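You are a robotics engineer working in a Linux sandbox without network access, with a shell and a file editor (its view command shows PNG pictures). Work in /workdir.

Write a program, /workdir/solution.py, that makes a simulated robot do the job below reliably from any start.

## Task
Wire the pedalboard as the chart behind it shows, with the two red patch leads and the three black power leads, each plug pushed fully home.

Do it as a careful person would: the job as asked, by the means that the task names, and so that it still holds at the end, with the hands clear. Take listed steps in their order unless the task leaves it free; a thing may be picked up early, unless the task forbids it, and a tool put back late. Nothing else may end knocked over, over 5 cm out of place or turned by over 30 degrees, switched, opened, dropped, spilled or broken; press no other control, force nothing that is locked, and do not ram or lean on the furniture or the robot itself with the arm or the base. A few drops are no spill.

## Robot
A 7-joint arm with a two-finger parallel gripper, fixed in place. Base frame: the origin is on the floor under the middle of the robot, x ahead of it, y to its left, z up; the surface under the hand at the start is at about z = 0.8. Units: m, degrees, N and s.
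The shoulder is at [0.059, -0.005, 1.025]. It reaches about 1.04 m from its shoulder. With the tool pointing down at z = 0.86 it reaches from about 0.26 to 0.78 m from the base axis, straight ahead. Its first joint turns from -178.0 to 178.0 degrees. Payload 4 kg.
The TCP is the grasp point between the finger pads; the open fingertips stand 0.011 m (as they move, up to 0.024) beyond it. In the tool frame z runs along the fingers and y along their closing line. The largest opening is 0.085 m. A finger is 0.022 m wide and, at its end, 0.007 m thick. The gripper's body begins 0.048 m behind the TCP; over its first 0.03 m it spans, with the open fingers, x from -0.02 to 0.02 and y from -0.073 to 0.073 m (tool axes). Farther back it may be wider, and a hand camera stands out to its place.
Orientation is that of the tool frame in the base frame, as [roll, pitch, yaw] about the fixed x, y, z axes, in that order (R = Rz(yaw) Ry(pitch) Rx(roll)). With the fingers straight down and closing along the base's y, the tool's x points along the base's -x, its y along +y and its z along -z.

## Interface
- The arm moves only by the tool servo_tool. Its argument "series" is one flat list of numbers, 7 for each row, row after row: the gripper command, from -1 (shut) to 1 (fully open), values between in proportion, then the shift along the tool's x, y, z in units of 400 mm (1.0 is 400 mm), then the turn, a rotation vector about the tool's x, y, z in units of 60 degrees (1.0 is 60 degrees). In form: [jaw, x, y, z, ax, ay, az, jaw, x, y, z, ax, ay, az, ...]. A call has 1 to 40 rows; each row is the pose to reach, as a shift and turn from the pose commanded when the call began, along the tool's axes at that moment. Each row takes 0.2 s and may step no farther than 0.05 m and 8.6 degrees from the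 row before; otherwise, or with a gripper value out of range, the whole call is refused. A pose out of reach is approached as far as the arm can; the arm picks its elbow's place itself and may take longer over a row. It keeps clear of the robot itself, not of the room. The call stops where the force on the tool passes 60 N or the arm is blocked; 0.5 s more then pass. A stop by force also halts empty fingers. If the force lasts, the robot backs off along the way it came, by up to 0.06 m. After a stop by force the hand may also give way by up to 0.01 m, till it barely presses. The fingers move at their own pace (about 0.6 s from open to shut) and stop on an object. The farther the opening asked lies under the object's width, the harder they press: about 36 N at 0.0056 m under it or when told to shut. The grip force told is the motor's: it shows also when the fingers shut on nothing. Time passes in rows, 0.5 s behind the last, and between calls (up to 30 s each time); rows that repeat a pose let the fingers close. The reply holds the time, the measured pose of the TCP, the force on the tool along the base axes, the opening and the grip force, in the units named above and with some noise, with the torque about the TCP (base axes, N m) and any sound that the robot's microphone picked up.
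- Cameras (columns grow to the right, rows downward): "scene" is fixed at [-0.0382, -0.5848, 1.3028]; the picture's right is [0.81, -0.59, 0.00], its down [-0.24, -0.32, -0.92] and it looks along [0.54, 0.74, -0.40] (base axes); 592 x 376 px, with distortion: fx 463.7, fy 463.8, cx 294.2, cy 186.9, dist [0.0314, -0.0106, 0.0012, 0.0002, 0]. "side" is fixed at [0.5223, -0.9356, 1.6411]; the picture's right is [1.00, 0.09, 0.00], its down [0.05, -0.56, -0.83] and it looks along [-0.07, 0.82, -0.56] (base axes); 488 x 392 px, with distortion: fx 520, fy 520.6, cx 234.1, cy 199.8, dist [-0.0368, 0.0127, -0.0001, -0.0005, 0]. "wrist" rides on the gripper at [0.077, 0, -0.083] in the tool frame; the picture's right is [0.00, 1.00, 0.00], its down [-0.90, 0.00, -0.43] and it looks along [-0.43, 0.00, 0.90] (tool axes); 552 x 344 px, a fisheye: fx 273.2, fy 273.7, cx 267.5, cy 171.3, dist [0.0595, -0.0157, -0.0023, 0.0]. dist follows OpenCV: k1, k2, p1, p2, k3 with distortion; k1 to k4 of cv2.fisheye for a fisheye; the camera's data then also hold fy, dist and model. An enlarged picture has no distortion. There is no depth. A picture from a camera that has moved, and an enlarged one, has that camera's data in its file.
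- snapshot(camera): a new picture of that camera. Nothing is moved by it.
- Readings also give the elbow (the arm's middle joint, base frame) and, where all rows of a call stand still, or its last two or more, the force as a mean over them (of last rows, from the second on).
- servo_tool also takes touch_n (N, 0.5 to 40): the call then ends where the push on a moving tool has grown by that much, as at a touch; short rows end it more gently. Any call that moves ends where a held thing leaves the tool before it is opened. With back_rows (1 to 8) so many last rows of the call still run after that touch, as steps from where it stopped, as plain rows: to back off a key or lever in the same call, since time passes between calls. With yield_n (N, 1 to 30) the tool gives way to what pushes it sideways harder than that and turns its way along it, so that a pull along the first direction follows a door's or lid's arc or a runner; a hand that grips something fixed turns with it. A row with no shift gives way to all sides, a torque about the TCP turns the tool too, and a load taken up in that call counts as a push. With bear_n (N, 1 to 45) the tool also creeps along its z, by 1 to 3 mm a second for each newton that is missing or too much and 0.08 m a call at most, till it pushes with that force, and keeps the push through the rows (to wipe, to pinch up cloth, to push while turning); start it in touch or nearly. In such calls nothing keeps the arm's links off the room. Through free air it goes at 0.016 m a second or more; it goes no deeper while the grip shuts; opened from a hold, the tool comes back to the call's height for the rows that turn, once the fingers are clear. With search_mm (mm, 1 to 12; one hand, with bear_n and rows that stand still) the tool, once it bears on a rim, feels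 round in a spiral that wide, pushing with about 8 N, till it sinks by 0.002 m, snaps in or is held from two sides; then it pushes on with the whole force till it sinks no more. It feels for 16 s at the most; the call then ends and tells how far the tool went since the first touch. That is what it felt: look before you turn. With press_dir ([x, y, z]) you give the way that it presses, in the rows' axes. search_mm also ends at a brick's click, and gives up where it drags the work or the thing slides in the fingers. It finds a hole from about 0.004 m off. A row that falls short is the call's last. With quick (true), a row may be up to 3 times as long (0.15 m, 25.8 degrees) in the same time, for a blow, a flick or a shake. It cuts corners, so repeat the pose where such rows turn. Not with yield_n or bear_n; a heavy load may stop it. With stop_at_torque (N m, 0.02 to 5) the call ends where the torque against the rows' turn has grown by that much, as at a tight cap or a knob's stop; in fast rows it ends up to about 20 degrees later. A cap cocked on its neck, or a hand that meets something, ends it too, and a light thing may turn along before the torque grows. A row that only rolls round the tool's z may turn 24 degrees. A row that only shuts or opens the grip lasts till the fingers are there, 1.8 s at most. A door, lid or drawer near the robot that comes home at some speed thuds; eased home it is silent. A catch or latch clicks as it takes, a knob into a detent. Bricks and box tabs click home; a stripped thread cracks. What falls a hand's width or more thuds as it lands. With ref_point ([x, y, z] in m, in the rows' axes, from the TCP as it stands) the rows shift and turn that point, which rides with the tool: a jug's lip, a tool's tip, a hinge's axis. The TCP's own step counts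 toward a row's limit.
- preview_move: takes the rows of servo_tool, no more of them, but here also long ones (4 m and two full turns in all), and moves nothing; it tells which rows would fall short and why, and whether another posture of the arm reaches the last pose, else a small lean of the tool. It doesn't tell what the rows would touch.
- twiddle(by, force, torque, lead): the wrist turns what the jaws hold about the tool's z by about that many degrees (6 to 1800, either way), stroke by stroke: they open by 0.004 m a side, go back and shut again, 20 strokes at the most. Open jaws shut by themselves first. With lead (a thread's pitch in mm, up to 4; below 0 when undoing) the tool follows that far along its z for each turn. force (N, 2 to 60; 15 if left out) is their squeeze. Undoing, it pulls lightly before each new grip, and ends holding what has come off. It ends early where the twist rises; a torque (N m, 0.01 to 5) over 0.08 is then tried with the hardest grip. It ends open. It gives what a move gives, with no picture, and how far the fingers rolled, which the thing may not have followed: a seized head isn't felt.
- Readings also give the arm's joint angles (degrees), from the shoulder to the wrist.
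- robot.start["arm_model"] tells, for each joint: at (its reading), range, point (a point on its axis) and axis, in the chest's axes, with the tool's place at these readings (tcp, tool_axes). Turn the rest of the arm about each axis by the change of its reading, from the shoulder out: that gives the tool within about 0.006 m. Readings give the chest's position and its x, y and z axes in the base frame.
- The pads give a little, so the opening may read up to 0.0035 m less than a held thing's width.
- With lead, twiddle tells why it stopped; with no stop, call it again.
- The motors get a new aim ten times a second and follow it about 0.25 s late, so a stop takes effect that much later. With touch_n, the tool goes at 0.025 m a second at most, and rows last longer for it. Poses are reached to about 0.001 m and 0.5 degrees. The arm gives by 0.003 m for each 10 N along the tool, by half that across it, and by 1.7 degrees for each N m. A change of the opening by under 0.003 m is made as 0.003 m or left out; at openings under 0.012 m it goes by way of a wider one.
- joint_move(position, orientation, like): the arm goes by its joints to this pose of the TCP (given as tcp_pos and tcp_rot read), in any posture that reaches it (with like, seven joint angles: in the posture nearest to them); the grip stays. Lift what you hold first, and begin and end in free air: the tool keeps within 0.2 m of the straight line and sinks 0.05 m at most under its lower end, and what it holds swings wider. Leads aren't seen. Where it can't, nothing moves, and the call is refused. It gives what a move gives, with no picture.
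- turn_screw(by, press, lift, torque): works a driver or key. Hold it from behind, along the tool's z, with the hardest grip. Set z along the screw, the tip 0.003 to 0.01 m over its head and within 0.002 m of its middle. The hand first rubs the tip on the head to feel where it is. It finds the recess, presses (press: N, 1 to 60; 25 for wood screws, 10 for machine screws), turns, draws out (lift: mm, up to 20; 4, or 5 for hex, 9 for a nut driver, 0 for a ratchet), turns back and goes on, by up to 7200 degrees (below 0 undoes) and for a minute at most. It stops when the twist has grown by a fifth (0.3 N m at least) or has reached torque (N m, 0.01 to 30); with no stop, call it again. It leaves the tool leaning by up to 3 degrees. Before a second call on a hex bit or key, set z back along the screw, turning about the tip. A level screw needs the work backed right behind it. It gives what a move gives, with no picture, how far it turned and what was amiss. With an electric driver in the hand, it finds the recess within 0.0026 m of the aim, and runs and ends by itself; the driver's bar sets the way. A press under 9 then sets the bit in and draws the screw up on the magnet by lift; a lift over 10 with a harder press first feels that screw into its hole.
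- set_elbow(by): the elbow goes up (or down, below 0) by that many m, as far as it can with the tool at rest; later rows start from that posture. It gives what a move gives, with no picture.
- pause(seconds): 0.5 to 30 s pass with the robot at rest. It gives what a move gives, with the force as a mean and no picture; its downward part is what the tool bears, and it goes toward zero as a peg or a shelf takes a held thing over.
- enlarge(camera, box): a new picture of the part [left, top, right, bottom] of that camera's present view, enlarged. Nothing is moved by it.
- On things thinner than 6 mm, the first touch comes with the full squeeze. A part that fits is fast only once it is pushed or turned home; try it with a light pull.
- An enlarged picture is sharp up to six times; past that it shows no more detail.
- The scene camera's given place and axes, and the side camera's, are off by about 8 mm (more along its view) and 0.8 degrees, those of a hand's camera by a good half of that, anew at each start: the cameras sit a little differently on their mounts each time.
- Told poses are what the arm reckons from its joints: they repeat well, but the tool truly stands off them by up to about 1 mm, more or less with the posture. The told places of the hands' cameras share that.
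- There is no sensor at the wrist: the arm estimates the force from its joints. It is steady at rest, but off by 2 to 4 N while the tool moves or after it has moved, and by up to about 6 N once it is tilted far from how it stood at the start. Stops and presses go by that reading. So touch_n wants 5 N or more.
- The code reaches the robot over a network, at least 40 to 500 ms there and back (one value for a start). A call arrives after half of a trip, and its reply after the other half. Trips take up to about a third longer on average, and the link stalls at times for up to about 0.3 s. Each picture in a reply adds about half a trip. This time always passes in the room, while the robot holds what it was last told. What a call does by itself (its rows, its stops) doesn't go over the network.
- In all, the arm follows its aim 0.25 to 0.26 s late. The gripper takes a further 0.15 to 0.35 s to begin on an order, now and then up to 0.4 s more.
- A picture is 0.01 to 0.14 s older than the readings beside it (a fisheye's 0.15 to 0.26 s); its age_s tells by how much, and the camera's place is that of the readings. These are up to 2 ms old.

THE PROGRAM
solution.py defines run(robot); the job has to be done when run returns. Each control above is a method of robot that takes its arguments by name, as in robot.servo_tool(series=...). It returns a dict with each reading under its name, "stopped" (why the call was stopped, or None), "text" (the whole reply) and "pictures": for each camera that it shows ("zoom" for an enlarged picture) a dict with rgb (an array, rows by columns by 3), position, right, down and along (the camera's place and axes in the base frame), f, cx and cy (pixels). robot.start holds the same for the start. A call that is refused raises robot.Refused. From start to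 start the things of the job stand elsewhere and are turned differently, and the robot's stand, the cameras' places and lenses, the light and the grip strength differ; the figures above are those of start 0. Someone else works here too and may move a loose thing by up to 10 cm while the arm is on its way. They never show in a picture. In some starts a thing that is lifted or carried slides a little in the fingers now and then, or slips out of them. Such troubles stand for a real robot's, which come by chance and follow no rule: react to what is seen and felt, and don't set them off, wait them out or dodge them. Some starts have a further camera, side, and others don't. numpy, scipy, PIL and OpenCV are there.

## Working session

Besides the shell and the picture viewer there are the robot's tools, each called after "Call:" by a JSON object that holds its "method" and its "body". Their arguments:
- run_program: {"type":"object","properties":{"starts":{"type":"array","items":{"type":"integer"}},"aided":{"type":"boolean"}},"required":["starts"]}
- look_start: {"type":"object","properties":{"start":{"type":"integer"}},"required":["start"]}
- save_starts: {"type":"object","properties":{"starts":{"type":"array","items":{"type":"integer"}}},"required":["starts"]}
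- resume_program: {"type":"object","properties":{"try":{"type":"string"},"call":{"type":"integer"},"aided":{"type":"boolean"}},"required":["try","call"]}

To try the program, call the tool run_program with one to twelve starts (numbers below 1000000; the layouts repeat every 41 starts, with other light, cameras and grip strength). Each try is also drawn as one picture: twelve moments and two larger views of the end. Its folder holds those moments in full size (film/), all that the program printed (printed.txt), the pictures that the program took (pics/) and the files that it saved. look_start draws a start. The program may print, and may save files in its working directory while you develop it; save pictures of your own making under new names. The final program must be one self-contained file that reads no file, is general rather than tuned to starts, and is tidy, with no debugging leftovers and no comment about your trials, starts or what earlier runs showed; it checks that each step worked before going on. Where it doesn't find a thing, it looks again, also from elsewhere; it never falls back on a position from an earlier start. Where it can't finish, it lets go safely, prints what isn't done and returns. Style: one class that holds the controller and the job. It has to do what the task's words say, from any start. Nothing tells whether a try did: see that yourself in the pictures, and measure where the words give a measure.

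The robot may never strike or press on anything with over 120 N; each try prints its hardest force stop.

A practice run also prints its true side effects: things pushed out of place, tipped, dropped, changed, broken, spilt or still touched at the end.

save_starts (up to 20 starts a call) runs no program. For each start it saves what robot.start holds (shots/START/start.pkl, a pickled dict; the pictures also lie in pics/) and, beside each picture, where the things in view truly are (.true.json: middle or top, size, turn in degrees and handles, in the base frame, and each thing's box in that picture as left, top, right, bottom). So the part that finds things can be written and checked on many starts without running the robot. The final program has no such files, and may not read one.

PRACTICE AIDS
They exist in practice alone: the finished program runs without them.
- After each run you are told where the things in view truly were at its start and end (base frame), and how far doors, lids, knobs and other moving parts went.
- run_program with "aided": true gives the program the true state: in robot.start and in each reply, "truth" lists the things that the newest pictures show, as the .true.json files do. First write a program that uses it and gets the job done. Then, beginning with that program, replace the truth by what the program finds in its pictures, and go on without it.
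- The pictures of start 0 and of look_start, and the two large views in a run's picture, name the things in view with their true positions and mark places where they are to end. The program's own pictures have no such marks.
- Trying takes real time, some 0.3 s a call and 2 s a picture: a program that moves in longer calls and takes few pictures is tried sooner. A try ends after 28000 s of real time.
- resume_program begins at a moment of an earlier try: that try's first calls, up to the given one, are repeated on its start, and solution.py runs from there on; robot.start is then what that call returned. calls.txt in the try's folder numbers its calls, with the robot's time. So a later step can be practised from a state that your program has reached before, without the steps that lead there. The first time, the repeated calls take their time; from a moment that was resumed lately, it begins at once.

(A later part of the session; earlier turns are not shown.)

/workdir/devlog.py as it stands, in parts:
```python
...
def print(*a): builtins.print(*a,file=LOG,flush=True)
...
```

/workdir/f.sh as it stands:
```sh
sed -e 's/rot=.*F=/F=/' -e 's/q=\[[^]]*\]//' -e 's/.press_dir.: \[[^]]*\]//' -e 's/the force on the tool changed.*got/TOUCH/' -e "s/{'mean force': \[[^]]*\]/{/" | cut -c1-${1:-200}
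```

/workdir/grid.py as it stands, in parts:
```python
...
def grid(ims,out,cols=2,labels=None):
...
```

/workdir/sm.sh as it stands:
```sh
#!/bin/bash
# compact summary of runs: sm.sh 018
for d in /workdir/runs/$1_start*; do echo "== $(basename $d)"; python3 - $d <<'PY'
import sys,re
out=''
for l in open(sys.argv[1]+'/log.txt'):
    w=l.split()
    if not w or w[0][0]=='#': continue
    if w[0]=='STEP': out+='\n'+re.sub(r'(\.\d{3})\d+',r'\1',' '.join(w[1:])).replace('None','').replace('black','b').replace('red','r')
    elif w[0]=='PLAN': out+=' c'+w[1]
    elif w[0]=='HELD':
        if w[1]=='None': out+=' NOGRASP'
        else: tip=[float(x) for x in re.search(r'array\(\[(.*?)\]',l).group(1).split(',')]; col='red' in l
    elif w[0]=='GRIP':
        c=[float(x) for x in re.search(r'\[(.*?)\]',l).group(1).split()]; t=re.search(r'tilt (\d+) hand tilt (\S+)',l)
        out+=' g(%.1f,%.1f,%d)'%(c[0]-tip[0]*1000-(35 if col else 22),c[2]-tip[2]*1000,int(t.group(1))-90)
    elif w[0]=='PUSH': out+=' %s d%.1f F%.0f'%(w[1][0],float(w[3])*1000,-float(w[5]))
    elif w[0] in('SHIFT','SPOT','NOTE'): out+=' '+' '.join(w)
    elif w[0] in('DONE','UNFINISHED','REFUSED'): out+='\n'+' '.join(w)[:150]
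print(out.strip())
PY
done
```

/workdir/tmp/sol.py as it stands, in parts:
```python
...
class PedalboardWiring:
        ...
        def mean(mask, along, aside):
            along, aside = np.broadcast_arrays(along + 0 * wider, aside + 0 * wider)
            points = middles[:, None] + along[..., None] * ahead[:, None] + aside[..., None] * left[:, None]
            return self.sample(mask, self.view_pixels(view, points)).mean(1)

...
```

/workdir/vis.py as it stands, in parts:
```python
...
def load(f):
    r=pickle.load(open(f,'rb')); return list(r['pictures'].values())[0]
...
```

```bash
cd /workdir && cat src/67_inhand.py src/70_insert.py src/80_job.py
```

```text
    # ------------------------------------------------------------------ the plug in the fingers

    @staticmethod
    def held_outline(colour):
        """Edges of a plug as the hand camera sees them: (back from tip, aside, up), outward way and part."""
        shape = PLUGS[colour]
        radius, shoulder = shape.width / 2, shape.shaft + shape.body
        end, (thick, thin) = shoulder + shape.boot, np.divide(shape.boot_widths, 2)
        edges = []

        def arc(back, size, angles, way, part):
            for angle in np.radians(angles):
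                edges.append(([back, size * np.sin(angle), size * np.cos(angle)], way, part))

        for sign in (-1, 1):
            for share in np.linspace(0.55, 0.9, 4):
                edges.append(([shoulder + share * shape.boot, sign * (thick + share * (thin - thick)), 0],
                              [0, sign, 0], 'boot'))
        arc(shape.shaft + 0.0003, radius - 0.0003, np.linspace(-45, 45, 9), [-1, 0, 0], 'front')
        arc(shoulder - 0.0003, radius - 0.0003, [-128, -120, -112, 112, 120, 128], [1, 0, 0], 'shoulder')
        if colour == 'red':
            arc(end, shape.cable / 2, np.linspace(-50, 50, 7), [1, 0, 0], 'end')
            arc(shoulder, thick, np.linspace(-50, 50, 7), [-1, 0, 0], 'root')
        else:
            arc(end, thin, [-128, -122, 122, 128], [1, 0, 0], 'end')
        return [np.array(column) for column in zip(*edges)]

    def see_grip(self, picture, held, reach=0.016):
        """Where the held plug is: its tip in the tool frame, its pitch in the fingers and the edges' support."""
        local, ways, parts = self.held_outline(held.colour)
        red, green, _ = cv2.split(cv2.GaussianBlur(picture['rgb'].astype(np.float32), (0, 0), 1.0))
        darkness, redness = -np.log(red + 12), 3 * (red - green) / (red + green + 30)
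        channels = {part: redness if held.colour == 'red' and part in ('front', 'shoulder') else darkness
                    for part in set(parts)}

        def tool_points(points, changes):
            pitch = np.radians(changes[:, 2:] - held.lean)
            back, up = points[:, 0] - PLUGS[held.colour].grip, points[:, 2]
            grip = held.tip + PLUGS[held.colour].grip * np.array([np.cos(np.radians(held.lean)), 0,
                                                                  -np.sin(np.radians(held.lean))])
            return np.stack([grip[0] + changes[:, :1] + back * np.cos(pitch) + up * np.sin(pitch),
                             points[:, 1] + 0 * pitch,
                             grip[2] + changes[:, 1:2] + back * np.sin(pitch) - up * np.cos(pitch)], -1)

        best, spans, steps = np.zeros(3), np.array([reach, 0.006, 15]), np.array([0.0005, 0.001, 1.5])
        for blur in (0.0005, 0.0003):
            grids = np.meshgrid(*(np.arange(-span, span + step / 2, step) for span, step in zip(spans, steps)))
            changes = best + np.column_stack([grid.ravel() for grid in grids])
            inner, outer = (self.project(picture, self.pose[:3] + tool_points(local + side * blur * ways, changes)
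                                         @ self.axes.T) for side in (-1, 1))
            steep = np.array([np.tanh((self.sample(channel, inner[:, parts == part])
                                       - self.sample(channel, outer[:, parts == part])) / 0.5).mean(1)
                              for part, channel in channels.items()])
            scores = steep.mean(0) - 0.04 * np.log1p((changes / [0.006, 0.002, 3]) ** 2).sum(1)
            index = scores.argmax()
            best, spans, steps = changes[index], 2 * steps, steps / 5
        return tool_points(np.zeros((1, 3)), best[None])[0, 0], best, dict(zip(channels, steep[:, index].round(2)))

    # ------------------------------------------------------------------ plugging in

    def tip_pose(self, held, point):
        """The pose that has the held plug face the sockets, its tip at a point of the board frame."""
        pose = self.board_pose(*point, tilt=held.lean)
        pose[:3] -= self.rotation(pose) @ held.tip
        return pose

    def tip_depth(self, held):
        return self.to_board(self.pose[:3] + self.axes @ held.tip)[0]

    def holds(self, held):
        return abs(self.reading['opening'] - held.opening) < 0.002

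    def carry(self, held, index, landing):
        """Takes the held plug over the place in front of its socket, setting its partner down at a landing."""
        goal = self.tip_pose(held, [-STANDOFF, SOCKET_Y[index], 0])
        goal[2] = self.table + TRAVEL_HEIGHT
        waypoints = [np.r_[self.pose[:2], goal[2], self.pose[3:]]]
        if landing is not None:
            waypoints += [self.within_reach(np.r_[self.pose[:2], self.table + 0.27, self.pose[3], 0, 0]),
                          self.within_reach(self.board_pose(-0.1, landing, 0.34)),
                          self.within_reach(self.board_pose(-0.1, landing, 0.27))]
        for waypoint in waypoints + [goal]:
            self.move(waypoint, step=0.01, touch_n=PULL_LIMIT)
            if self.reading['stopped'] or not self.holds(held):
                return False
        return self.is_at(goal)

    def look_at_grip(self):
        return self.zoom(self.pose[:3] + np.array([[-0.09, 0, 0.02], [0.034, 0, 0.02]]) @ self.axes.T)

    def line_up(self, held, index):
        """Lowers the held plug before its socket. Gives the hole's place in the board frame, or None."""
        hole = np.array([0, SOCKET_Y[index], SOCKET_HEIGHT])
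        for _ in range(3):
            if self.move(self.tip_pose(held, hole - [STANDOFF, 0, 0]), step=0.005, touch_n=10):
                break
        else:
            return None
        self.move(self.tip_pose(held, hole - [STANDOFF, 0, 0]))
        picture = self.look_at_grip()
        pixel = self.find_sockets(picture, [index], 0.005).get(index)
        if pixel is not None:
            seen = self.project(picture, self.to_base(hole + np.vstack([np.zeros(3), 0.001 * np.eye(3)])))
            doubt = np.array([1.5, 1.0, 0.8])
            hole += 0.001 * doubt * (np.linalg.pinv((seen[1:] - seen[0]).T * doubt) @ (pixel - seen[0]))
        return hole

    def press(self, force, rows=8, **options):
        """Pushes toward the board with a force. Tells whether a snap was heard."""
        way = self.axes.T @ self.direction(self.board[2])
        reply = self.servo([self.aim] * rows, bear_n=force, press_dir=way.tolist(), **options)
        return 'snap' in str(reply.get('heard'))

    def push_home(self, held, hole):
        """Finds the hole with the plug's tip and pushes the plug in. Tells whether it snapped home."""
        shaft = PLUGS[held.colour].shaft
        self.move(self.tip_pose(held, hole - [0.006, 0, 0]))
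        self.move(self.tip_pose(held, hole + [shaft - 0.003, 0, 0]), step=0.002, touch_n=5)
        snapped = 'snap' in str(self.reading.get('heard')) or self.press(11)
        if not snapped and self.tip_depth(held) < hole[0] + 0.0045:
            snapped = self.press(10, rows=3, search_mm=4)
        for force in (14, 17, 21, 26):
            if snapped or not self.holds(held) or self.tip_depth(held) < hole[0] + 0.0045:
                break
            snapped = self.press(force, rows=12)
            self.board_in_doubt |= force > 20
        return snapped

    def let_go(self):
        """Opens the fingers a little wider than what they hold and lifts them away."""
        self.work_fingers(max(self.reading['opening'] + 0.009, 0.017))
        self.rise()

    # ------------------------------------------------------------------ the job

    def half_plugged(self):
        """The filled and the empty socket of the lead that is in hand, or None."""
        for _, first, second in self.chart:
            if (first in self.filled) != (second in self.filled):
                return (first, second) if first in self.filled else (second, first)
        return None

    def loose_plugs(self, view):
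        """The plugs on the table that are known to belong together, or to the lead in hand."""
        found = []
        for colour in PLUGS:
            count = 2 * sum(lead[0] == colour for lead in self.chart) \
                - sum(SOCKET_COLOUR[index] == colour for index in self.filled)
            plugs = self.find_plugs(view, colour)[:count + 2] if count else []
            for plug in plugs:
                plug.lead = next((old.lead for old in self.remembered if old.colour == colour
                                  and np.linalg.norm(old.middle - plug.middle) < 0.012
                                  and abs(self.wrap(old.heading - plug.heading)) < 20), None)
            fixed = [self.plugged(self.half_plugged()[0])] if count % 2 else []
            self.pair_up(view, plugs + fixed)
            for plug in plugs:
                plug.is_last = bool(fixed) and plug.partner is fixed[0]
            found += [plug for plug in plugs if plug.partner is not None]
        for plug in found:
            plug.lead = plug.partner.lead if plug.is_last else min(id(plug), id(plug.partner))
        self.remembered = found
        return found

    def cover_cost(self, lead, plugs):
        """How much the loop of a finished lead would lie in the way of taking the plugs."""
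        left, right = SOCKET_Y[list(lead[1:])]
        angles, half = np.linspace(0, np.pi, 40), (left - right) / 2
        depth = np.sqrt(2 * (CABLE_LENGTH / np.pi) ** 2 - half ** 2)
        loop = np.column_stack([-0.04 - depth * np.sin(angles), right + half * (1 + np.cos(angles))])
        gaps = [np.linalg.norm(loop - self.to_board(plug.middle)[:2], axis=1).min() for plug in plugs]
        return sum(np.exp(-(gap / 0.03) ** 2) for gap in gaps)

    def order_cost(self, pairs, leads):
        """The least cost of wiring the leads of the chart with the pairs of plugs, over all orders."""
        if not pairs:
            return 0.0
        return min((self.step_cost(pair, lead, pairs, leads) for pair in pairs for lead in leads
                    if lead[0] == pair[0].colour), default=0.0)

    def step_cost(self, pair, lead, pairs, leads):
        others = [other for other in pairs if other is not pair]
        way = abs(self.to_board(pair[0].middle)[1] - SOCKET_Y[list(lead[1:])].mean())
        buried = (lead[0] == 'black') * sum(other[0].colour == 'red' for other in others)
        return (self.cover_cost(lead, [plug for other in others for plug in other]) + 20 * way ** 2 + buried
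                + self.order_cost(others, [other for other in leads if other is not lead]))

    def choose(self, view, plugs):
        """The plug to begin the next lead with, its socket, and where its partner is to land."""
        pairs = [(plug, plug.partner) for plug in plugs if id(plug) < id(plug.partner)]
        leads = [lead for lead in self.chart if lead[1] not in self.filled]
        grasps = {id(plug): self.plan_grasp(plug, [view]).cost for plug in plugs}
        options = []
        for pair, lead in product(pairs, leads):
            if pair[0].colour != lead[0]:
                continue
            later = self.step_cost(pair, lead, pairs, leads)
            for plug, (side, index) in product(pair, ((-1, lead[1]), (1, lead[2]))):
                twisted = side * (plug.partner.middle - plug.middle) @ self.direction(plug.heading + 90) < 0
                cost, landing = later + grasps[id(plug)] + 1.5 * twisted, None
                partner = self.to_board(plug.partner.middle)
                if plug.colour == 'red':
                    landing = SOCKET_Y[index] + side * 0.18
                    spot = [-0.11, landing, 0.006]
                    cost += 3 * abs(landing - partner[1]) + 30 * max(abs(landing) - 0.29, 0)
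                    cost += sum(np.exp(-(np.linalg.norm(self.to_board(other.middle) - spot) / 0.05) ** 2)
                                for other in plugs if other.lead != plug.lead)
                else:
                    span = np.hypot(partner[0] + 0.04, partner[1] - SOCKET_Y[index])
                    cost += 0.5 * min(grasps[id(plug.partner)], 3) + 5 * abs(span - 0.2)
                    cost += 5 * max(side * (SOCKET_Y[index] - partner[1]), 0)
                options.append((cost, plug, index, landing))
        return min(options, key=lambda option: option[0])[1:] if options else None

    def take(self, view, plug, tries):
        """Picks a plug up. Gives how it is held, or None; a plug that lies badly is moved instead."""
        self.set_opening(0.021)
        self.move(self.within_reach([*plug.middle[:2], self.table + 0.2, self.hand_heading(plug.heading), 0, 0]))
        measured = self.measure_plug(plug)
        plan = self.plan_grasp(*measured) if measured else None
        can_take = plan and plan.cost < 10 and plan.clutter < 0.12 + 0.1 * tries
        held = self.grasp(measured[0], plan) if can_take else None
        if held is None:
            self.shift(view, plug)
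        return held

    def plug_in(self, view, plug, index, landing, tries):
        """Takes a plug from the table and puts it into a socket. Tells whether that worked."""
        held = self.take(view, plug, tries)
        if held is None:
            return False
        self.look_at_grip()
        hole = self.line_up(held, index) if self.carry(held, index, landing) else None
        if hole is not None and self.holds(held):
            if self.push_home(held, hole):
                self.press(3)
                self.let_go()
                self.filled[index] = plug.lead
                return True
            self.move(self.tip_pose(held, hole - [STANDOFF, 0, 0]), step=0.003)
            self.board_in_doubt = True
        if self.holds(held):
            if self.to_board(self.pose)[0] > -0.1:
                self.rise()
            self.set_down(held.taken_at)
        else:
            self.let_go()
        return False

    def prepare(self):
        """Finds the board, reads the chart and calibrates the hand camera."""
        self.board = self.board_by_colour(self.robot.start['pictures']['scene'])
        self.turn_wrist_over()
        chart = self.snapshot()
        self.take_working_posture(self.overview_pose())
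        self.board = self.board_by_colour(self.snapshot())
        if not self.calibrate():
            raise Unfinished('the sockets were not found')
        self.chart = self.read_chart(self.corrected(chart, self.wrist_error))

    def wire(self):
        self.prepare()
        tries = 0
        while len(self.filled) < 10:
            view = self.survey()
            plugs = self.loose_plugs(view)
            if self.half_plugged():
                step = next(((plug, self.half_plugged()[1], None) for plug in plugs if plug.is_last), None)
            else:
                step = self.choose(view, plugs)
            if step is not None and self.plug_in(view, *step, tries):
                tries, self.bad_spots = 0, []
            elif (tries := tries + 1) > 5 or step is None:
                raise Unfinished('a plug could not be taken')
        self.survey()
```

```bash
cd /workdir && cat devlog.py d5.py t_grip.py t_grip1.py off.py grid.py && ls runs | tail -14 && ls runs/019_start23 | head -40
```

```text
import pickle, time, builtins
LOG=open('log.txt','w')
def say(*a): builtins.print(*a); print(*a)
def print(*a): builtins.print(*a,file=LOG,flush=True)
np.set_printoptions(precision=4, suppress=True, linewidth=220)
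SKIP=('time','tcp_pos','tcp_rot','force','moment','opening','gripper_force','joint angles','elbow','stopped','text','truth','pictures','chest position','chest axes','arm_model',"joints allow a turn about the tool's z of")
class Logged:
    def __init__(s, robot):
        s.r=robot; s.start=robot.start; s.Refused=robot.Refused; s.n=0; s.npic=0; s.job=None; s.truth=robot.start.get('truth')
    def __getattr__(s, name):
        f=getattr(s.r,name)
        def g(**kw):
            try: r=f(**kw)
            except s.Refused as e:
                print('  REFUSED',name,e); raise
            s.n+=1
            if r.get('truth'): s.truth=r['truth']
            if r.get('pictures'):
                s.npic+=1; print(f'  #{s.n} {name} {kw}',s.job.to_board(r['tcp_pos']) if 'tcp_pos' in r and s.job.board is not None else list(r),r.get('tcp_rot'))
            else:
                j=s.job; p=np.array(r['tcp_pos'])
                b=j.to_board(p) if j is not None and j.board is not None else p
                o={k:v for k,v in kw.items() if k not in('series','position','orientation','like')}
                print(f"  #{s.n} t{r['time']} {name[:5]}{len(kw.get('series',[]))//7} {o or ''} b={b} rot={r['tcp_rot']} F={r['force']} op={r['opening']} q={np.round(r['joint angles']).astype(int)}",r['stopped'] or '',{k:v for k,v in r.items() if k not in SKIP} or '')
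            return r
        return g
def dump(name,obj): pickle.dump(obj,open(name+'.pkl','wb'))
def true_board(log):
    t=log.truth; t=t['things'] if isinstance(t,dict) else t
    for x in t or []:
        if x['name']=='pedalboard': return x
def truth_plugs(log,j):
    t=log.truth; t=t['things'] if isinstance(t,dict) else t
    return [(x['name'][:5],np.array(x['centre']),x['tilt']) for x in t if 'plug' in x['name']]
def nearest_truth(log,j,c):
    T=truth_plugs(log,j)
    return min(T,key=lambda t:np.linalg.norm(t[1]-c)) if T else ('none',np.zeros(3),0)
def plug_err(log,j,p):
    c=j.along_plug(p,0.035 if p.colour=='red' else 0.022); t=nearest_truth(log,j,c); e=c-t[1]
    return (np.array([e@j.direction(p.heading),e@j.direction(p.heading+90),e[2]])*1000).round(1),t[2]
def setup(robot):
    log=Logged(robot); j=PedalboardWiring(log); log.job=j
    j.board=j.board_by_colour(robot.start['pictures']['scene'])
    j.turn_wrist_over()
    j.take_working_posture(j.overview_pose())
    j.board=j.board_by_colour(j.snapshot())
    ok=j.calibrate(); print('CAL',ok,list(j.board),list(j.wrist_error))
    return log,j
def draw(j,view,plugs):
    im=np.dstack([1-view.mask['black']-view.mask['red']]*2+[1-view.mask['black']]); im=(np.clip(im,0,1)*200+55).astype(np.uint8).copy()
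    for p in plugs:
        a,b=j.view_pixels(view,[j.along_plug(p,0),p.middle]).round().astype(int)
        cv2.line(im,tuple(map(int,a)),tuple(map(int,b)),(0,200,0),1); cv2.circle(im,tuple(map(int,b)),2,(0,255,255),-1)
        cv2.putText(im,'%.2f'%p.score,(int(b[0])-10,int(b[1])-10),0,0.45,(200,0,0),1)
        if getattr(p,'cable',None) is not None:
            px=j.view_pixels(view,p.cable); cv2.polylines(im,[px.round().astype(np.int32)],False,(255,200,0),1)
            m=px[len(px)//2] if len(px)%2 else (px[len(px)//2]+px[len(px)//2-1])/2
            cv2.putText(im,'%.0f/%d'%(p.trace_cost,len(px)),(int(m[0]),int(m[1])),0,0.45,(0,120,0),1)
    return im
def inhand(log,j,colour):
    t=nearest_truth(log,j,j.pose[:3]-0.02*UP); c=j.axes.T@(t[1]-j.pose[:3])
    return 'inhand true centre %s tilt %s'%((c*1000).round(1),t[2])
def allplugs(log,j,name):
    return [(j.to_board(t[1]).round(3).tolist(),t[2]) for t in truth_plugs(log,j) if t[0]==name]
def scene(j,name):
    p=j.zoom(j.to_base([[x,y,z] for x in(0,-0.25) for y in(-0.38,0.38) for z in(0,0.2)]),'scene'); cv2.imwrite(name+'.png',p['rgb'][:,:,::-1])
class Dev(PedalboardWiring):
    k=0
    def loose_plugs(s,view):
        P=super().loose_plugs(view); s.k+=1
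        cv2.imwrite('v%02d.png'%s.k,draw(s,view,P)); dump('view%02d'%s.k,dict(view={k:(v.astype(np.float16) if getattr(v,'ndim',0)==2 else v) for k,v in view.__dict__.items() if k!='mask'},mask={k:v.astype(np.float16) for k,v in view.mask.items()},board=s.board,filled=dict(s.filled),chart=s.chart,truth=truth_plugs(s.robot,s)))
        print('PLUGS',s.k,[(p.colour[0],s.to_board(p.middle)[:2].round(3).tolist(),round(s.wrap(p.heading-s.board[2])),round(float(p.score),2),round(float(p.trace_cost),1),p.is_last) for p in P])
        return P
    def plug_in(s,view,plug,index,landing,tries):
        print('STEP',s.k,plug.colour,s.to_board(plug.middle)[:2].round(3),round(s.wrap(plug.heading-s.board[2])),'->',index,landing)
        return super().plug_in(view,plug,index,landing,tries)
    def grasp(s,plug,plan):
        print('GRASP err',plug_err(s.robot,s,plug),'sup %.2f'%plug.support,'raw',np.round(plug.raw,4),'cost %.2f'%plan.cost,'pose',plan.pose[4:],'op',plan.opening)
        h=super().grasp(plug,plan); print('HELD',h); s.held=h; return h
    def plan_cable_grasp(s,view,plug):
        p=super().plan_cable_grasp(view,plug); print('SHIFT len %.3f cost %.2f'%(p.length,p.cost),s.to_board(p.point)[:2]); return p
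    def free_spot(s,view,plug):
        p=super().free_spot(view,plug); print('SPOT',s.to_board(p.middle)[:2],round(s.wrap(p.heading-s.board[2]))); return p
    def plan_grasp(s,plug,views):
        p=super().plan_grasp(plug,views)
        if len(views)>1: print('PLAN %.2f'%p.cost)
        return p
    def board_has_moved(s):
        b=s.board.copy(); m=super().board_has_moved()
        if m: print('NOTE moved',((s.board-b)*[1000,1000,1]).round(1))
        return m
    def board_by_colour(s,p):
        r=super().board_by_colour(p); print('COL',None if r is None or s.board is None else ((r-s.board)*[1000,1000,1]).round(1)); return r
    def locate_board(s):
        b=s.board.copy(); super().locate_board(); print('NOTE located',((s.board-b)*[1000,1000,1]).round(1))
    def carry(s,held,index,landing):
        r=super().carry(held,index,landing)
        if not r: print('NOTE carryfail',s.reading['opening'],str(s.reading['stopped'])[:90],s.to_board(s.pose).round(2))
        return r
    def look_at_grip(s):
        p=super().look_at_grip(); print('GRIP',s.robot.npic,inhand(s.robot,s,None),'hand tilt %.1f'%s.pose[4])
        t=nearest_truth(s.robot,s,s.pose[:3]-0.02*UP)
        s.grips.append(dict(pic={k:v for k,v in p.items() if k!='told'},pose=s.pose.copy(),axes=s.axes.copy(),held=s.held.__dict__.copy(),truth=t,board=s.board.copy(),wrist=(s.wrist_place,s.wrist_axes,s.wrist_error))); dump('grips',s.grips)
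        return p
    def line_up(s,held,index):
        h=super().line_up(held,index); print('HOLE',None if h is None else ((h-[0,SOCKET_Y[index],SOCKET_HEIGHT])*1000).round(1)); return h
    def push_home(s,held,hole):
        r=super().push_home(held,hole); print('PUSH',r,'depth %.4f'%s.tip_depth(held),'F %.1f'%np.dot(s.reading['force'],s.direction(s.board[2]))); return r
def run(robot):
    log=Logged(robot); j=Dev(log); log.job=j; j.grips=[]
    try: j.wire(); say('DONE',log.n)
    except Unfinished as e: say('UNFINISHED',e,list(j.filled))
from off import *
import time
start=pickle.load(open('shots/1/start.pkl','rb'))
rows=[];ims=[]
for d in sorted(sum([glob.glob('runs/%s_*'%a) for a in sys.argv[1:]],[])):
    for k,g in enumerate(pickle.load(open(d+'/grips.pkl','rb'))):
        j=job(start,g['board']); j.pose=g['pose']; j.axes=g['axes']; h=types.SimpleNamespace(**g['held'])
        t=time.time(); tip,ch,st=j.see_grip(g['pic'],h); t=time.time()-t
        c=j.axes.T@(g['truth'][1]-j.pose[:3]); L=0.035 if h.colour=='red' else 0.022
        p=np.radians(ch[2]-h.lean); ce=tip+L*np.array([np.cos(p),0,np.sin(p)])
        e=(ce-c)*1000; wp=ch[2]-h.lean+g['pose'][4]
        rows.append((h.colour[0],g['pose'][2]>0.85,e[0],e[2],wp,g['truth'][2]-90,min(st.values()),np.mean(list(st.values()))))
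        if abs(e[0])>1.5 or abs(e[2])>1.5 or abs(abs(wp)-abs(g['truth'][2]-90))>2: print(d[5:],k,h.colour,'err',e[[0,2]].round(1),'ch',(ch*[1000,1000,1]).round(1),'pitch %.1f'%wp,g['truth'][2]-90,{k:float(v) for k,v in sorted(st.items())})
for c in 'rb':
    for up in (0,1):
        R=np.array([r[2:] for r in rows if r[0]==c and r[1]==up]); print(c,up,len(R),'med',np.median(R,0).round(2),'mad',(1.48*np.median(abs(R-np.median(R,0)),0)).round(2))
print(t)
from off import *
start=pickle.load(open('shots/1/start.pkl','rb'))
ims=[]
for d,k in [('018_start1',4),('018_start1',5),('018_start1',6),('018_start1',7),('018_start7',0),('018_start7',1),('018_start5',8),('018_start5',9),('018_start1',0),('018_start7',5)]:
    g=pickle.load(open('runs/'+d+'/grips.pkl','rb'))[k]; j=job(start,g['board']); j.pose=g['pose']; j.axes=g['axes']; h=types.SimpleNamespace(**g['held'])
    c=j.axes.T@(g['truth'][1]-j.pose[:3]); L=0.035 if h.colour=='red' else 0.022
    tip=np.array([c[0]-L,0,0.0206]); res=0.0001; top=0.056 if h.colour=='black' else 0.078
    o=j.pose[:3]+j.axes@(tip+[top,-0.008,0])
    im,_=j.rectify(g['pic'],o,j.axes[:,1]*res,-j.axes[:,0]*res,160,640)
    im=(255*(im/255.)**0.5).astype(np.uint8).copy()
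    loc,w,parts=j.held_outline(h.colour)
    P=j.pose[:3]+(tip+loc*[1,1,-1])@j.axes.T; eye=g['pic']['position']; n=j.axes[:,2]
    H=eye+(P-eye)*(((o-eye)@n)/((P-eye)@n))[:,None]
    for p in H: cv2.circle(im,(int(round((p-o)@j.axes[:,1]/res)),int(round(-(p-o)@j.axes[:,0]/res))),1,(0,255,0),-1)
    ims.append(im); print((j.axes.T@(eye-j.pose[:3])*1000).round(1),end=' ')
cv2.imwrite('tmp/g.png',np.hstack(ims)[:,:,::-1])
import sys,pickle,json,glob,types,numpy as np,cv2
src=''.join(open(f).read() for f in sorted(glob.glob('/workdir/src/[0-9]*.py')))
M=types.ModuleType('sol'); exec(compile(src,'/workdir/tmp/sol.py','exec'),M.__dict__); open('/workdir/tmp/sol.py','w').write(src)
from grid import grid
np.set_printoptions(precision=4,suppress=True,linewidth=200)
def job(start,board=None,err=None):
    r=types.SimpleNamespace(start=start); j=M.PedalboardWiring(r); j.board=board
    if err is not None: j.wrist_error=err
    return j
def pic(path):
    d=json.load(open(path+'.json')); d={k:(np.array(v) if isinstance(v,list) else v) for k,v in d.items()}
    d['rgb']=cv2.imread(path+'.png')[:,:,::-1].copy(); return d
import sys,cv2,numpy as np
def grid(ims,out,cols=2,labels=None):
    H=max(i.shape[0] for i in ims);W=max(i.shape[1] for i in ims)
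    rows=(len(ims)+cols-1)//cols
    M=np.zeros((rows*H,cols*W,3),np.uint8)
    for k,i in enumerate(ims):
        i=i.copy()
        if i.ndim==2: i=cv2.cvtColor(i,cv2.COLOR_GRAY2BGR)
        if labels: cv2.putText(i,str(labels[k]),(3,14),0,0.45,(0,255,255),1)
        M[k//cols*H:k//cols*H+i.shape[0],k%cols*W:k%cols*W+i.shape[1]]=i
    cv2.imwrite(out,M)
if __name__=='__main__':
    out=sys.argv[1];cols=int(sys.argv[2]);sc=float(sys.argv[3])
    fs=sys.argv[4:]
    grid([cv2.resize(cv2.imread(f),None,fx=sc,fy=sc,interpolation=cv2.INTER_CUBIC if sc>1 else cv2.INTER_AREA) for f in fs],out,cols,[f.split('/')[-1] for f in fs])
015_start26
016_start1
017_start1
017_start5
018_start1
018_start16
018_start5
018_start7
019_start16
019_start17
019_start2
019_start23
019_start3
019_start9
calls.txt
film
film.png
grips.pkl
log.txt
pics
printed.txt
solution.py
v01.png
v02.png
v03.png
v04.png
v05.png
v06.png
v07.png
v08.png
v09.png
v10.png
v11.png
v12.png
v13.png
v14.png
v15.png
v16.png
v17.png
view01.pkl
view02.pkl
view03.pkl
view04.pkl
view05.pkl
view06.pkl
view07.pkl
view08.pkl
view09.pkl
view10.pkl
view11.pkl
view12.pkl
view13.pkl
view14.pkl
view15.pkl
```

```bash
cd /workdir && ./sm.sh 019 && python3 t_grip.py 019 | tail -5
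```

```text
== 019_start16
1 r [-0.054 -0.088] 76 -> 9 0.011 c0.35 g(0.4,0.0,0) g(1.0,0.2,0) T d29.9 F16
2 r [-0.143 -0.003] 66 -> 5  c0.89 g(0.8,-1.3,2) g(1.3,-1.5,1) T d29.3 F10
3 b [-0.141 0.081] 96 -> 7  c0.20 g(-0.6,0.5,0) g(0.9,-0.6,0) T d9.6 F13
4 b [-0.206 0.133] 96 -> 4  c0.00 g(0.3,0.5,0) g(0.8,-0.7,0) T d9.9 F13
5 r [-0.045 0.129] -109 -> 2 -0.011 c0.73 g(1.3,-0.1,0) g(1.6,0.1,0) T d32.2 F18
6 r [-0.148 0.04 ] -64 -> 3  c0.02 g(0.4,0.7,-6) g(0.9,0.9,1) T d29.6 F13
7 b [-0.161 0.271] -97 -> 6  c0.00 g(0.3,0.4,0) g(2.4,-0.3,0) T d11.3 F16
8 b [-0.072 0.209] 33 -> 1  c0.44 g(0.6,-1.7,-16) g(0.9,-2.5,1) T d10.5 F15
9 b [-0.132 -0.176] 106 -> 8  c0.07 g(-1.3,0.5,0) g(0.5,-0.2,0) T d10.1 F18
10 b [-0.027 -0.127] 7 -> 10  c10.33 SHIFT len 0.024 cost 0.20 [-0.0731 -0.1325] SPOT [-0.085 -0.22 ] -39
11 b [-0.084 -0.22 ] -45 -> 10  c0.01 g(1.3,0.9,-12) g(1.6,1.0,2) T d10.4 F16
DONE 342
== 019_start17
1 r [-0.045 -0.003] 71 -> 9 0.011 c0.45 NOGRASP SHIFT len 0.030 cost 0.25 [-0.0631 -0.0552] SPOT [-0.085 -0.065] 71
2 r [-0.097 0.132] -83 -> 3 0.285 c0.12 g(1.4,0.2,0) g(0.7,0.2,0) T d30.9 F17
3 r [-0.091 0.276] 54 -> 2  c1.22 SHIFT len 0.060 cost 0.50 [-0.1429 0.2067] SPOT [-0.15 0.28] 69
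4 r [-0.152 0.278] 78 -> 2  c0.01 g(0.4,-0.1,0) g(1.2,-0.5,0) T d30.5 F16
5 b [-0.113 0.208] -92 -> 6  c0.00 g(1.5,0.5,0) g(0.7,-0.2,0) T d10.7 F13
6 b [-0.021 0.174] 20 -> 1  c13.92 SHIFT len 0.024 cost 0.20 [-0.0665 0.1577] SPOT [-0.085 0.235] 60
7 b [-0.02 0.18] 27 -> 1  c13.46 SHIFT len 0.054 cost 0.50 [-0.0857 0.1441] SPOT [-0.085 0.22 ] 58
8 b [-0.04 0.148] 6 -> 1  c11.29 SHIFT len 0.012 cost 0.20 [-0.0723 0.1469] SPOT [-0.085 0.22 ] 58
9 b [-0.079 0.21 ] 71 -> 1  c0.04 g(-0.1,1.1,-19) g(0.5,0.8,2) T d7.2 F14
10 b [-0.125 0.099] 97 -> 7  c0.08 g(0.3,0.7,0) g(0.2,0.1,0) T d9.4 F14
11 b [-0.197 0.122] 111 -> 4  c0.64 g(0.4,0.6,0) g(-0.1,-0.2,0) T d8.0 F13
12 r [-0.101 -0.057] 59 -> 5 -0.135 c2.50 SHIFT len 0.012 cost 0.10 [-0.1219 -0.0912] SPOT [-0.14 -0.065] 59
13 r [-0.137 -0.06 ] 66 -> 5 -0.135 c0.00 g(0.7,0.1,0) g(0.8,-0.3,0) T d29.5 F18
14 r [-0.113 -0.11 ] -58 -> 9  c0.00 g(1.2,0.0,0) g(1.3,0.4,0) T d31.0 F18
15 b [-0.205 -0.183] 108 -> 10  c4.18 SHIFT len 0.012 cost 0.11 [-0.1935 -0.2154] SPOT [-0.165 -0.185] 108
16 b [-0.163 -0.184] 107 -> 10  c0.00 g(0.8,-0.5,0) g(0.4,-0.5,0) T d9.6 F17
17 b [-0.229 -0.163] 117 -> 8  c0.25 g(0.2,0.4,0) g(-0.1,-0.8,0) T d10.9 F17 NOTE moved [ 0.6 -2.8 0.8] NOTE located [-1.4 2.3 -0.5]
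DONE 482
== 019_start2
1 r [-0.076 0.044] -99 -> 9 0.011 c0.11 g(-0.1,0.1,0) g(1.5,0.1,0) T d31.6 F23 NOTE located [-0.2 0.1 -0. ]
2 r [-0.13 -0.009] 59 -> 5  c1.48 SHIFT len 0.018 cost 0.15 [-0.1503 -0.0469] SPOT [-0.085 0.025] 52
3 r [-0.086 0.017] 57 -> 5  c0.00 g(2.1,0.0,-1) g(1.7,-0.1,-1) T d31.7 F21 NOTE located [0.1 0.1 0.1]
4 r [-0.083 -0.092] 81 -> 2 -0.011 c0.24 g(1.6,0.4,-2) g(1.3,-0.3,2) T d33.2 F24 NOTE located [ 0.6 1. -0.3]
5 r [-0.126 -0.071] -72 -> 3  c1.65 SHIFT len 0.048 cost 1.34 [-0.1482 -0.0003] SPOT [-0.085 -0.07 ] -57
6 r [-0.126 -0.071] -72 -> 3  c1.64 SHIFT len 0.162 cost 1.46 [-0.192 0.1054] SPOT [-0.085 -0.085] -59 NOTE moved [-3.5 -9.1 3. ] NOTE located [-2. -2.4 -0.2]
7 r [-0.048 -0.055] -56 -> 3  c0.61 g(1.0,-2.8,-14) g(2.4,-3.2,2) F d74.1 F14 NOTE moved [-37.8 -65.9 15.5] NOTE located [-1.2 -8.3 -2.2]
UNFINISHED a plug could not be taken [9, 5, 2]
== 019_start23
1 r [-0.052 0.025] 56 -> 9 0.011 c0.24 g(0.1,0.0,0) g(0.5,-0.5,0) T d30.4 F17
2 r [-0.137 0.016] 69 -> 5  c0.08 g(-0.4,0.4,-1) g(-0.4,0.7,2) T d30.3 F21 NOTE located [0.1 0. 0. ]
3 r [-0.092 0.173] -100 -> 3 0.285 c0.09 g(2.0,-0.1,0) g(1.6,-2.9,8) F d11.3 F26 NOTE located [ 0.2 0.1 -0. ]
4 r [-0.077 0.173] -42 -> 3 0.285 c0.18 g(2.1,0.0,-1) g(1.7,0.3,-1) T d32.0 F14
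5 r [-0.123 0.293] 41 -> 2  c2.41 SHIFT len 0.024 cost 0.21 [-0.1547 0.2568] SPOT [-0.16 0.28] 73
6 r [-0.161 0.265] 83 -> 2  c0.00 g(0.3,0.0,0) g(0.0,-0.1,0) T d29.7 F16
7 b [-0.169 0.015] 116 -> 7  c0.02 g(-0.0,0.4,0) g(0.1,-0.3,0) T d9.9 F10
8 b [-0.215 0.003] 105 -> 4  c0.00 g(-0.3,0.5,0) g(-1.0,-1.0,2) T d9.0 F14
9 b [-0.15 -0.163] 103 -> 10  c0.00 g(-0.3,0.5,0) g(-0.9,-0.4,0) T d9.5 F12
10 b [-0.209 -0.149] 104 -> 8  c0.00 g(-0.6,0.5,0) g(-0.9,0.4,0) T d9.6 F14
11 b [-0.234 0.297] -132 -> 6  c0.09 NOGRASP SHIFT len 0.018 cost 0.15 [-0.2055 0.324 ] SPOT [-0.19 0.295] -132
12 b [-0.234 0.297] -133 -> 6  c0.09 NOGRASP SHIFT len 0.042 cost 0.36 [-0.1889 0.3431] SPOT [-0.19 0.275] -133
13 b [-0.233 0.297] -133 -> 6  c0.09 NOGRASP SHIFT len 0.066 cost 0.57 [-0.1747 0.3624] SPOT [-0.19 0.27] -133
14 b [-0.204 0.276] -116 -> 6  c0.18 g(1.5,0.5,0) g(1.1,-0.2,0) T d11.5 F14
15 b [-0.049 0.155] -3 -> 1  SHIFT len 0.024 cost 1.80 [-0.0952 0.1553] SPOT [-0.09 0.215] 59
16 b [-0.055 0.176] 12 -> 1  c0.51 NOGRASP SHIFT len 0.036 cost 1.70 [-0.1101 0.1625] SPOT [-0.095 0.215] 60
UNFINISHED a plug could not be taken [9, 5, 3, 2, 7, 4, 10, 8, 6]
== 019_start3
1 r [-0.089 0.089] -121 -> 3 0.285 c0.02 g(1.1,0.0,0) g(0.7,-0.2,0) T d29.1 F13
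2 r [-0.113 0.259] 50 -> 2  c0.88 SHIFT len 0.084 cost 0.71 [-0.173 0.1658] SPOT [-0.175 0.3 ] 80
3 r [-0.128 0.276] 71 -> 2  c0.23 g(0.0,-0.2,0) g(0.7,0.1,0) T d29.6 F17
4 r [-0.101 -0.055] 104 -> 5 -0.135 c0.31 g(-0.2,0.0,0) g(-1.0,0.4,0) T d29.0 F16
5 r [-0.139 -0.108] -63 -> 9  c0.00 g(1.7,0.2,0) g(2.4,-0.1,0) T d32.0 F17
6 b [-0.155 -0.002] 61 -> 7  c0.70 g(0.5,0.5,0) g(0.7,-0.5,0) T d10.1 F17
7 b [-0.193 0.039] 90 -> 4  c0.23 g(-0.7,0.5,0) g(-0.3,-0.3,0) T d9.1 F10
8 b [-0.193 0.224] -125 -> 6  c0.03 g(0.6,0.5,0) g(0.6,0.2,0) T d10.2 F17
9 b [-0.027 0.16 ] -10 -> 1  SHIFT len 0.132 cost 1.22 [-0.1605 0.1266] SPOT [-0.085 0.225] 59
10 b [-0.079 0.209] 49 -> 1  c0.14 g(0.6,-0.1,-23) g(0.6,-0.1,-4) T d9.5 F14
11 b [-0.125 -0.196] 91 -> 8  c0.73 SHIFT len 0.012 cost 0.10 [-0.125 -0.2299] SPOT [-0.155 -0.17 ] 91
12 b [-0.076 -0.193] 81 -> 10  c0.13 g(-0.1,0.5,0) g(-0.1,-0.3,0) T d9.6 F17
13 b [-0.161 -0.118] 80 -> 8  c0.22 g(-0.1,0.5,0) g(0.0,-0.1,0) T d9.0 F14
DONE 384
== 019_start9
1 r [-0.08 0.049] 106 -> 5 -0.135 c0.29 g(1.7,-0.1,0) g(1.8,-0.2,0) T d33.1 F17
2 r [-0.123 -0.133] -56 -> 9  c0.18 g(0.1,0.3,-1) g(-0.3,0.1,2) T d31.1 F21 NOTE located [0.1 0.2 0.1]
3 b [-0.086 -0.063] 78 -> 10  c0.05 g(0.9,1.4,0) g(1.3,1.0,4) T d11.6 F16
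4 b [-0.134 -0.05 ] 89 -> 8  c0.91 SHIFT len 0.024 cost 2.40 [-0.1349 -0.0927] SPOT [-0.085 -0.075] 39
5 b [-0.136 -0.05 ] 93 -> 8  c1.07 g(1.5,-0.5,-1) g(1.7,-0.3,-1) T d12.6 F14
6 b [-0.127 0.112] 95 -> 7  c0.03 g(2.0,0.5,0) g(2.1,0.0,0) T d12.2 F14
7 b [-0.178 0.138] 86 -> 4  c0.13 g(1.5,0.5,0) g(1.7,-0.2,0) T d12.5 F15
8 r [-0.047 0.195] -96 -> 2 -0.011 c0.47 NOGRASP SHIFT len 0.060 cost 0.50 [-0.0406 0.2829] SPOT [-0.085 0.125] -96
9 r [-0.089 0.124] -94 -> 2 -0.011 c0.09 g(0.9,0.1,0) g(0.5,-0.4,0) T d32.0 F18
10 r [-0.014 0.165] -22 -> 3  c14.08 SHIFT len 0.096 cost 0.80 [-0.1262 0.208 ] SPOT [-0.085 0.29 ] 38
11 r [-0.08 0.291] 49 -> 3  c0.00 g(0.8,0.0,0) g(1.3,0.3,0) T d32.2 F17
12 b [-0.128 0.309] -82 -> 1  c0.00 g(-0.8,-0.4,0) g(-0.5,0.3,1) T d10.7 F13
13 b [-0.232 0.185] -125 -> 6  c0.59 g(0.5,0.4,0) g(0.9,-0.2,0) T d11.4 F13
DONE 394
r 0 25 med [-0.71  0.87 -1.    0.    0.33  0.6 ] mad [0.52 1.12 1.78 0.   0.47 0.28]
r 1 25 med [-0.28  0.52 -0.7   0.    0.27  0.54] mad [1.36 1.02 1.48 0.   0.38 0.2 ]
b 0 29 med [-0.87  1.16 -0.2   0.    0.13  0.43] mad [3.08 3.07 2.52 0.   0.09 0.23]
b 1 29 med [-2.44  0.23 -2.1   0.    0.23  0.38] mad [3.31 2.22 2.07 0.   0.18 0.13]
0.10862445831298828
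```

```bash
cd /workdir && cat > t_g2.py <<'E'
from off import *
ims=[]
for d,k in [('019_start23',4),('019_start23',5),('019_start2',7),('019_start16',14),('019_start16',15),('019_start3',15)]:
    g=pickle.load(open('runs/'+d+'/grips.pkl','rb'))[k]
    im=g['pic']['rgb']; print(im.shape,g['pic']['f'],g['pic'].get('age_s'))
    ims.append(cv2.resize((255*(im/255.)**0.7).astype(np.uint8),None,fx=0.75,fy=0.75,interpolation=cv2.INTER_AREA)[:,:,::-1])
grid(ims,'tmp/g.png',3)
E
python3 t_g2.py
```

```text
(552, 552, 3) 784.3 0.207
(552, 552, 3) 784.3 0.23
(552, 552, 3) 780.7 0.194
(552, 552, 3) 806.9 0.161
(552, 552, 3) 806.9 0.185
(552, 552, 3) 761.5 0.215
```

View /workdir/tmp/g.png

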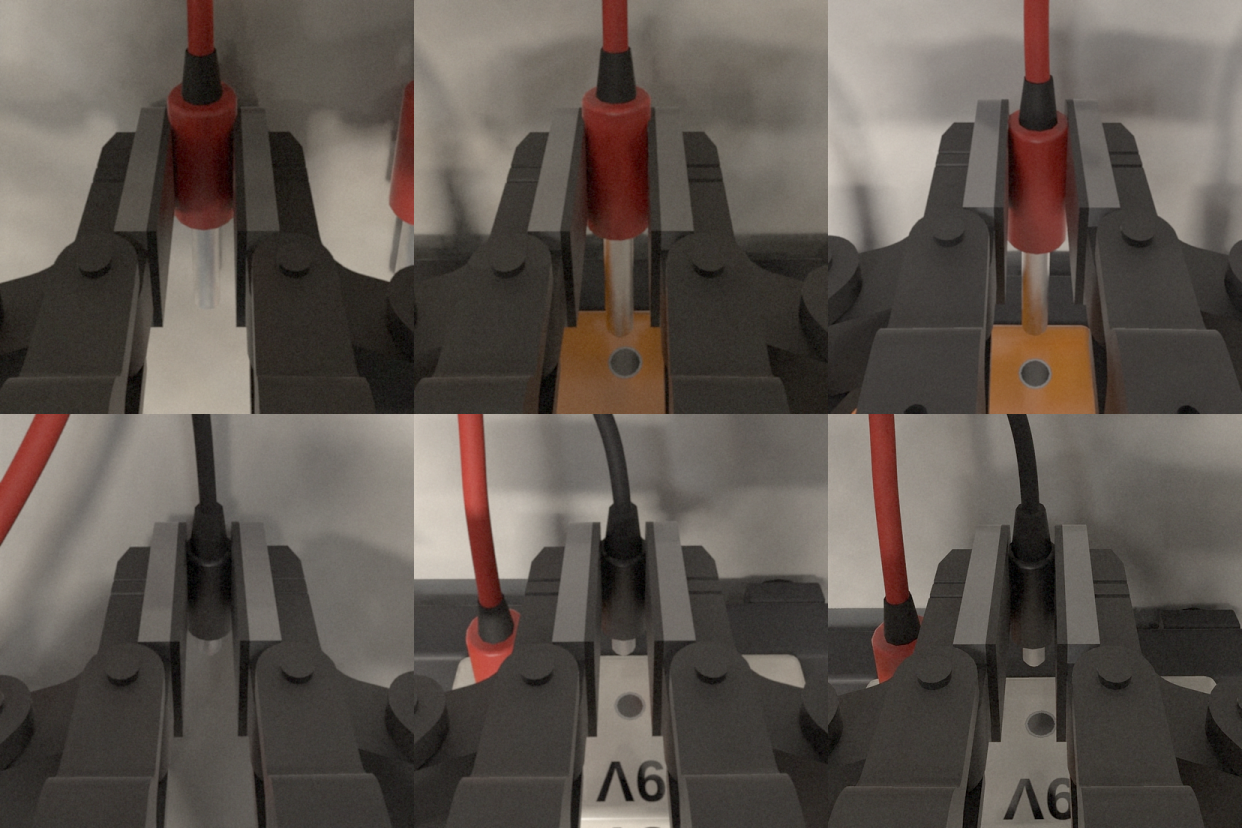

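```bash
cd /workdir && awk '/^STEP 7/,/^STEP 8|UNFIN/' runs/019_start2/log.txt | awk '/^GRIP/{n++} n>=2' | head -22 | ./f.sh 190; echo; awk '/^STEP 3/,/^STEP 4/' runs/019_start23/log.txt | awk '/^GRIP/{n++} n>=2' | head -14 | ./f.sh 190; echo;  awk '/^STEP 8/,/^STEP 9/' runs/019_start16/log.txt | awk '/^GRIP/{n++} n>=2' | head -9 | ./f.sh 190
```

```text
GRIP 81 inhand true centre [-15.4  -0.8  16.4] tilt 92 hand tilt -0.1
HOLE [-0.5  1.  -0.2]
  #244 t495.1 servo5  b=[-0.0594  0.1066  0.0686] F=[-2.6, -0.9, 1.6] op=0.0137   {}
  #245 t497.2 servo18 {'touch_n': 5} b=[-0.051   0.1067  0.0685] F=[-1.2, -0.4, -0.2] op=0.0137  stopped in row 7: TOUCH"}
  #246 t499.5 servo8 {'bear_n': 11, } b=[-0.0401  0.1064  0.0673] F=[-1.9, -4.9, -0.3] op=0.0137   {}
  #247 t502.6 servo12 {'bear_n': 14, } b=[-0.0331  0.1059  0.0671] F=[-9.6, -10.4, -0.7] op=0.0137   {}
  #248 t505.7 servo12 {'bear_n': 17, } b=[-0.0287  0.1064  0.0672] F=[-10.7, -13.0, -2.8] op=0.0137   {}
  #249 t508.7 servo12 {'bear_n': 21, } b=[-0.014   0.1084  0.0668] F=[-13.8, -11.8, 0.7] op=0.0137   {}
  #250 t511.7 servo12 {'bear_n': 26, } b=[0.0217 0.1117 0.0668] F=[-15.2, -5.3, -1.7] op=0.0148   {}
PUSH False depth 0.0741 F -14.2
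  #251 t519.7 servo36  b=[-0.06    0.097   0.0673] F=[10.9, 8.1, -6.1] op=0.0144   {}
  #252 t521.9 servo8  b=[-0.0641  0.0987  0.1301] F=[3.9, 4.7, -16.7] op=0.0152   {}
  #253 t523.3 servo32 {'touch_n': 9.0} b=[-0.0645  0.0928  0.135 ] F=[3.7, -2.5, -8.8] op=0.0152  stopped in row 4: TOUCH"}
  #254 t524.5 servo22 {'touch_n': 8} b=[-0.0658  0.0928  0.1339] F=[1.4, 1.2, -11.7] op=0.0152  stopped in row 3: TOUCH"}
  #255 t526.4 servo2  b=[-0.066   0.0927  0.1338] F=[-0.8, 1.6, 1.0] op=0.0241   {}
  #256 t529.0 servo10  b=[-0.1215  0.0021  0.3103] F=[-1.3, 1.8, 0.2] op=0.0848   {}
  #257 t530.0 joint0  b=[-0.1201 -0.0005  0.3103] F=[0.7, 0.2, 0.8] op=0.0848   
  #258 snapshot {'camera': 'wrist'} ['stopped', 'text', 'taken', 'truth', 'pictures'] None
COL [-39.8 -68.2  12.5]
NOTE moved [-37.8 -65.9  15.5]
  #259 t533.1 servo11  b=[-0.0854  0.2147  0.1397] F=[-1.1, -0.3, 1.3] op=0.0848   {}
  #260 enlarge {'camera': 'wrist', 'box': [226, 246, 317, 266]} ['stopped', 'text', '5.82 times; it has an f, cx and cy of its own', 'truth', 'pictures'] None

GRIP 40 inhand true centre [-9.9  0.1 15.8] tilt 98 hand tilt -0.0
HOLE [-0.5  0.3 -0.2]
  #121 t260.8 servo5  b=[-0.0527  0.1056  0.0674] F=[1.4, -1.4, -2.5] op=0.0137   {}
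  #122 t262.8 servo18 {'touch_n': 5} b=[-0.0442  0.106   0.0669] F=[1.0, -1.3, -2.8] op=0.0137  stopped in row 7: TOUCH"}
  #123 t265.0 servo8 {'bear_n': 11, } b=[-0.044   0.1058  0.067 ] F=[-10.8, -2.0, 0.5] op=0.0137   {}
  #124 t272.6 servo3 {'bear_n': 10, , 'search_mm': 4} b=[-0.0354  0.1066  0.0627] F=[-0.7, 0.0, -2.2] op=0.0137  stopped in row 3: it sank and bears again, or is held from two sides; the com
  #125 t275.5 servo12 {'bear_n': 14, } b=[-0.0343  0.1067  0.0631] F=[-13.8, -0.6, 2.6] op=0.0137   {}
  #126 t278.5 servo12 {'bear_n': 17, } b=[-0.0343  0.1067  0.0631] F=[-16.9, -0.7, 3.3] op=0.0137   {}
  #127 t281.5 servo12 {'bear_n': 21, } b=[-0.0342  0.1067  0.0631] F=[-21.2, 0.0, 4.2] op=0.0137   {}
  #128 t284.5 servo12 {'bear_n': 26, } b=[-0.0338  0.1067  0.0632] F=[-26.2, -0.3, 5.7] op=0.0137   {}
PUSH False depth 0.0113 F -26.2
  #129 t288.3 servo16  b=[-0.0547  0.106   0.0659] F=[1.6, -1.2, -0.7] op=0.0137   {}
  #130 t290.4 servo8  b=[-0.0551  0.1064  0.1306] F=[-0.5, 0.0, -4.0] op=0.0137   {}
  #131 t294.4 servo17 {'touch_n': 9.0} b=[-0.0933  0.1727  0.1313] F=[2.1, -1.1, -1.2] op=0.0137   

GRIP 75 inhand true centre [-5.1 -0.4 21.3] tilt 91 hand tilt 7.8
HOLE [0.2 1.4 0.1]
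  #251 t578.2 servo5  b=[-0.0371  0.2007  0.0687] F=[-1.0, -0.1, 0.0] op=0.0108   {}
  #252 t580.5 servo8 {'touch_n': 5} b=[-0.0269  0.201   0.0692] F=[-1.6, 0.4, -1.2] op=0.0108  stopped in row 8: TOUCH"}
  #253 t582.9 servo8 {'bear_n': 11, } b=[-0.0245  0.2013  0.0694] F=[-7.3, -10.2, 2.9] op=0.0108   {}
  #254 t586.0 servo12 {'bear_n': 14, } b=[-0.0203  0.2012  0.0696] F=[-8.9, -12.3, 2.9] op=0.0108   {, 'heard': 'snap'}
PUSH True depth 0.0105 F -15.1
  #255 t588.4 servo8 {'bear_n': 3, } b=[-0.0206  0.2012  0.0693] F=[-3.7, -2.4, -0.1] op=0.0108   {}
  #256 t589.9 servo2  b=[-0.0194  0.2012  0.0691] F=[-2.1, -0.3, -1.3] op=0.0197   {}
```

```bash
cd /workdir && cat > t_g3.py <<'E'
from off import *
for d in sorted(glob.glob('runs/019_*')):
    G=pickle.load(open(d+'/grips.pkl','rb')); R=[]
    for g in G:
        p=g['pic']; A=np.column_stack([p['right'],p['down'],p['along']])
        R.append([*(g['axes'].T@(p['position']-g['pose'][:3])-g['wrist'][0])*1000,*(g['axes'].T@A)[[0,1,1],[2,2,1]]*57.3,g['pose'][2]>0.85])
    R=np.array(R)
    print(d,[R[R[:,-1]==u,:-1].std(0).round(2) for u in (0,1)],R[:,:3].mean(0).round(1))
E
python3 t_g3.py; sed -n 1,3p runs/019_start2/calls.txt | cut -c1-200
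```

```text
runs/019_start16 [array([0.62, 0.34, 0.21, 0.03, 0.03, 0.03]), array([0.22, 0.11, 0.2 , 0.02, 0.02, 0.03])] [ 4.2  1.  -0.7]
runs/019_start17 [array([0.4 , 0.63, 0.17, 0.03, 0.04, 0.03]), array([0.16, 0.16, 0.12, 0.02, 0.03, 0.03])] [-5.5 -0.4 -0.4]
runs/019_start2 [array([0.49, 0.87, 0.08, 0.03, 0.07, 0.01]), array([0.17, 0.22, 0.1 , 0.02, 0.01, 0.03])] [-3.1 -1.6 -1.6]
runs/019_start23 [array([0.98, 0.48, 0.13, 0.02, 0.02, 0.04]), array([0.11, 0.09, 0.13, 0.03, 0.04, 0.02])] [1.7 5.1 3.3]
runs/019_start3 [array([0.54, 0.89, 0.14, 0.03, 0.05, 0.02]), array([0.17, 0.14, 0.15, 0.02, 0.04, 0.02])] [-1.4  3.5  5.5]
runs/019_start9 [array([0.99, 0.55, 0.18, 0.05, 0.06, 0.03]), array([0.15, 0.18, 0.15, 0.04, 0.04, 0.01])] [ 0.5 -3.6  4.3]
1 4.4 s joint_move
2 13.5 s joint_move
3 13.6 s snapshot
```

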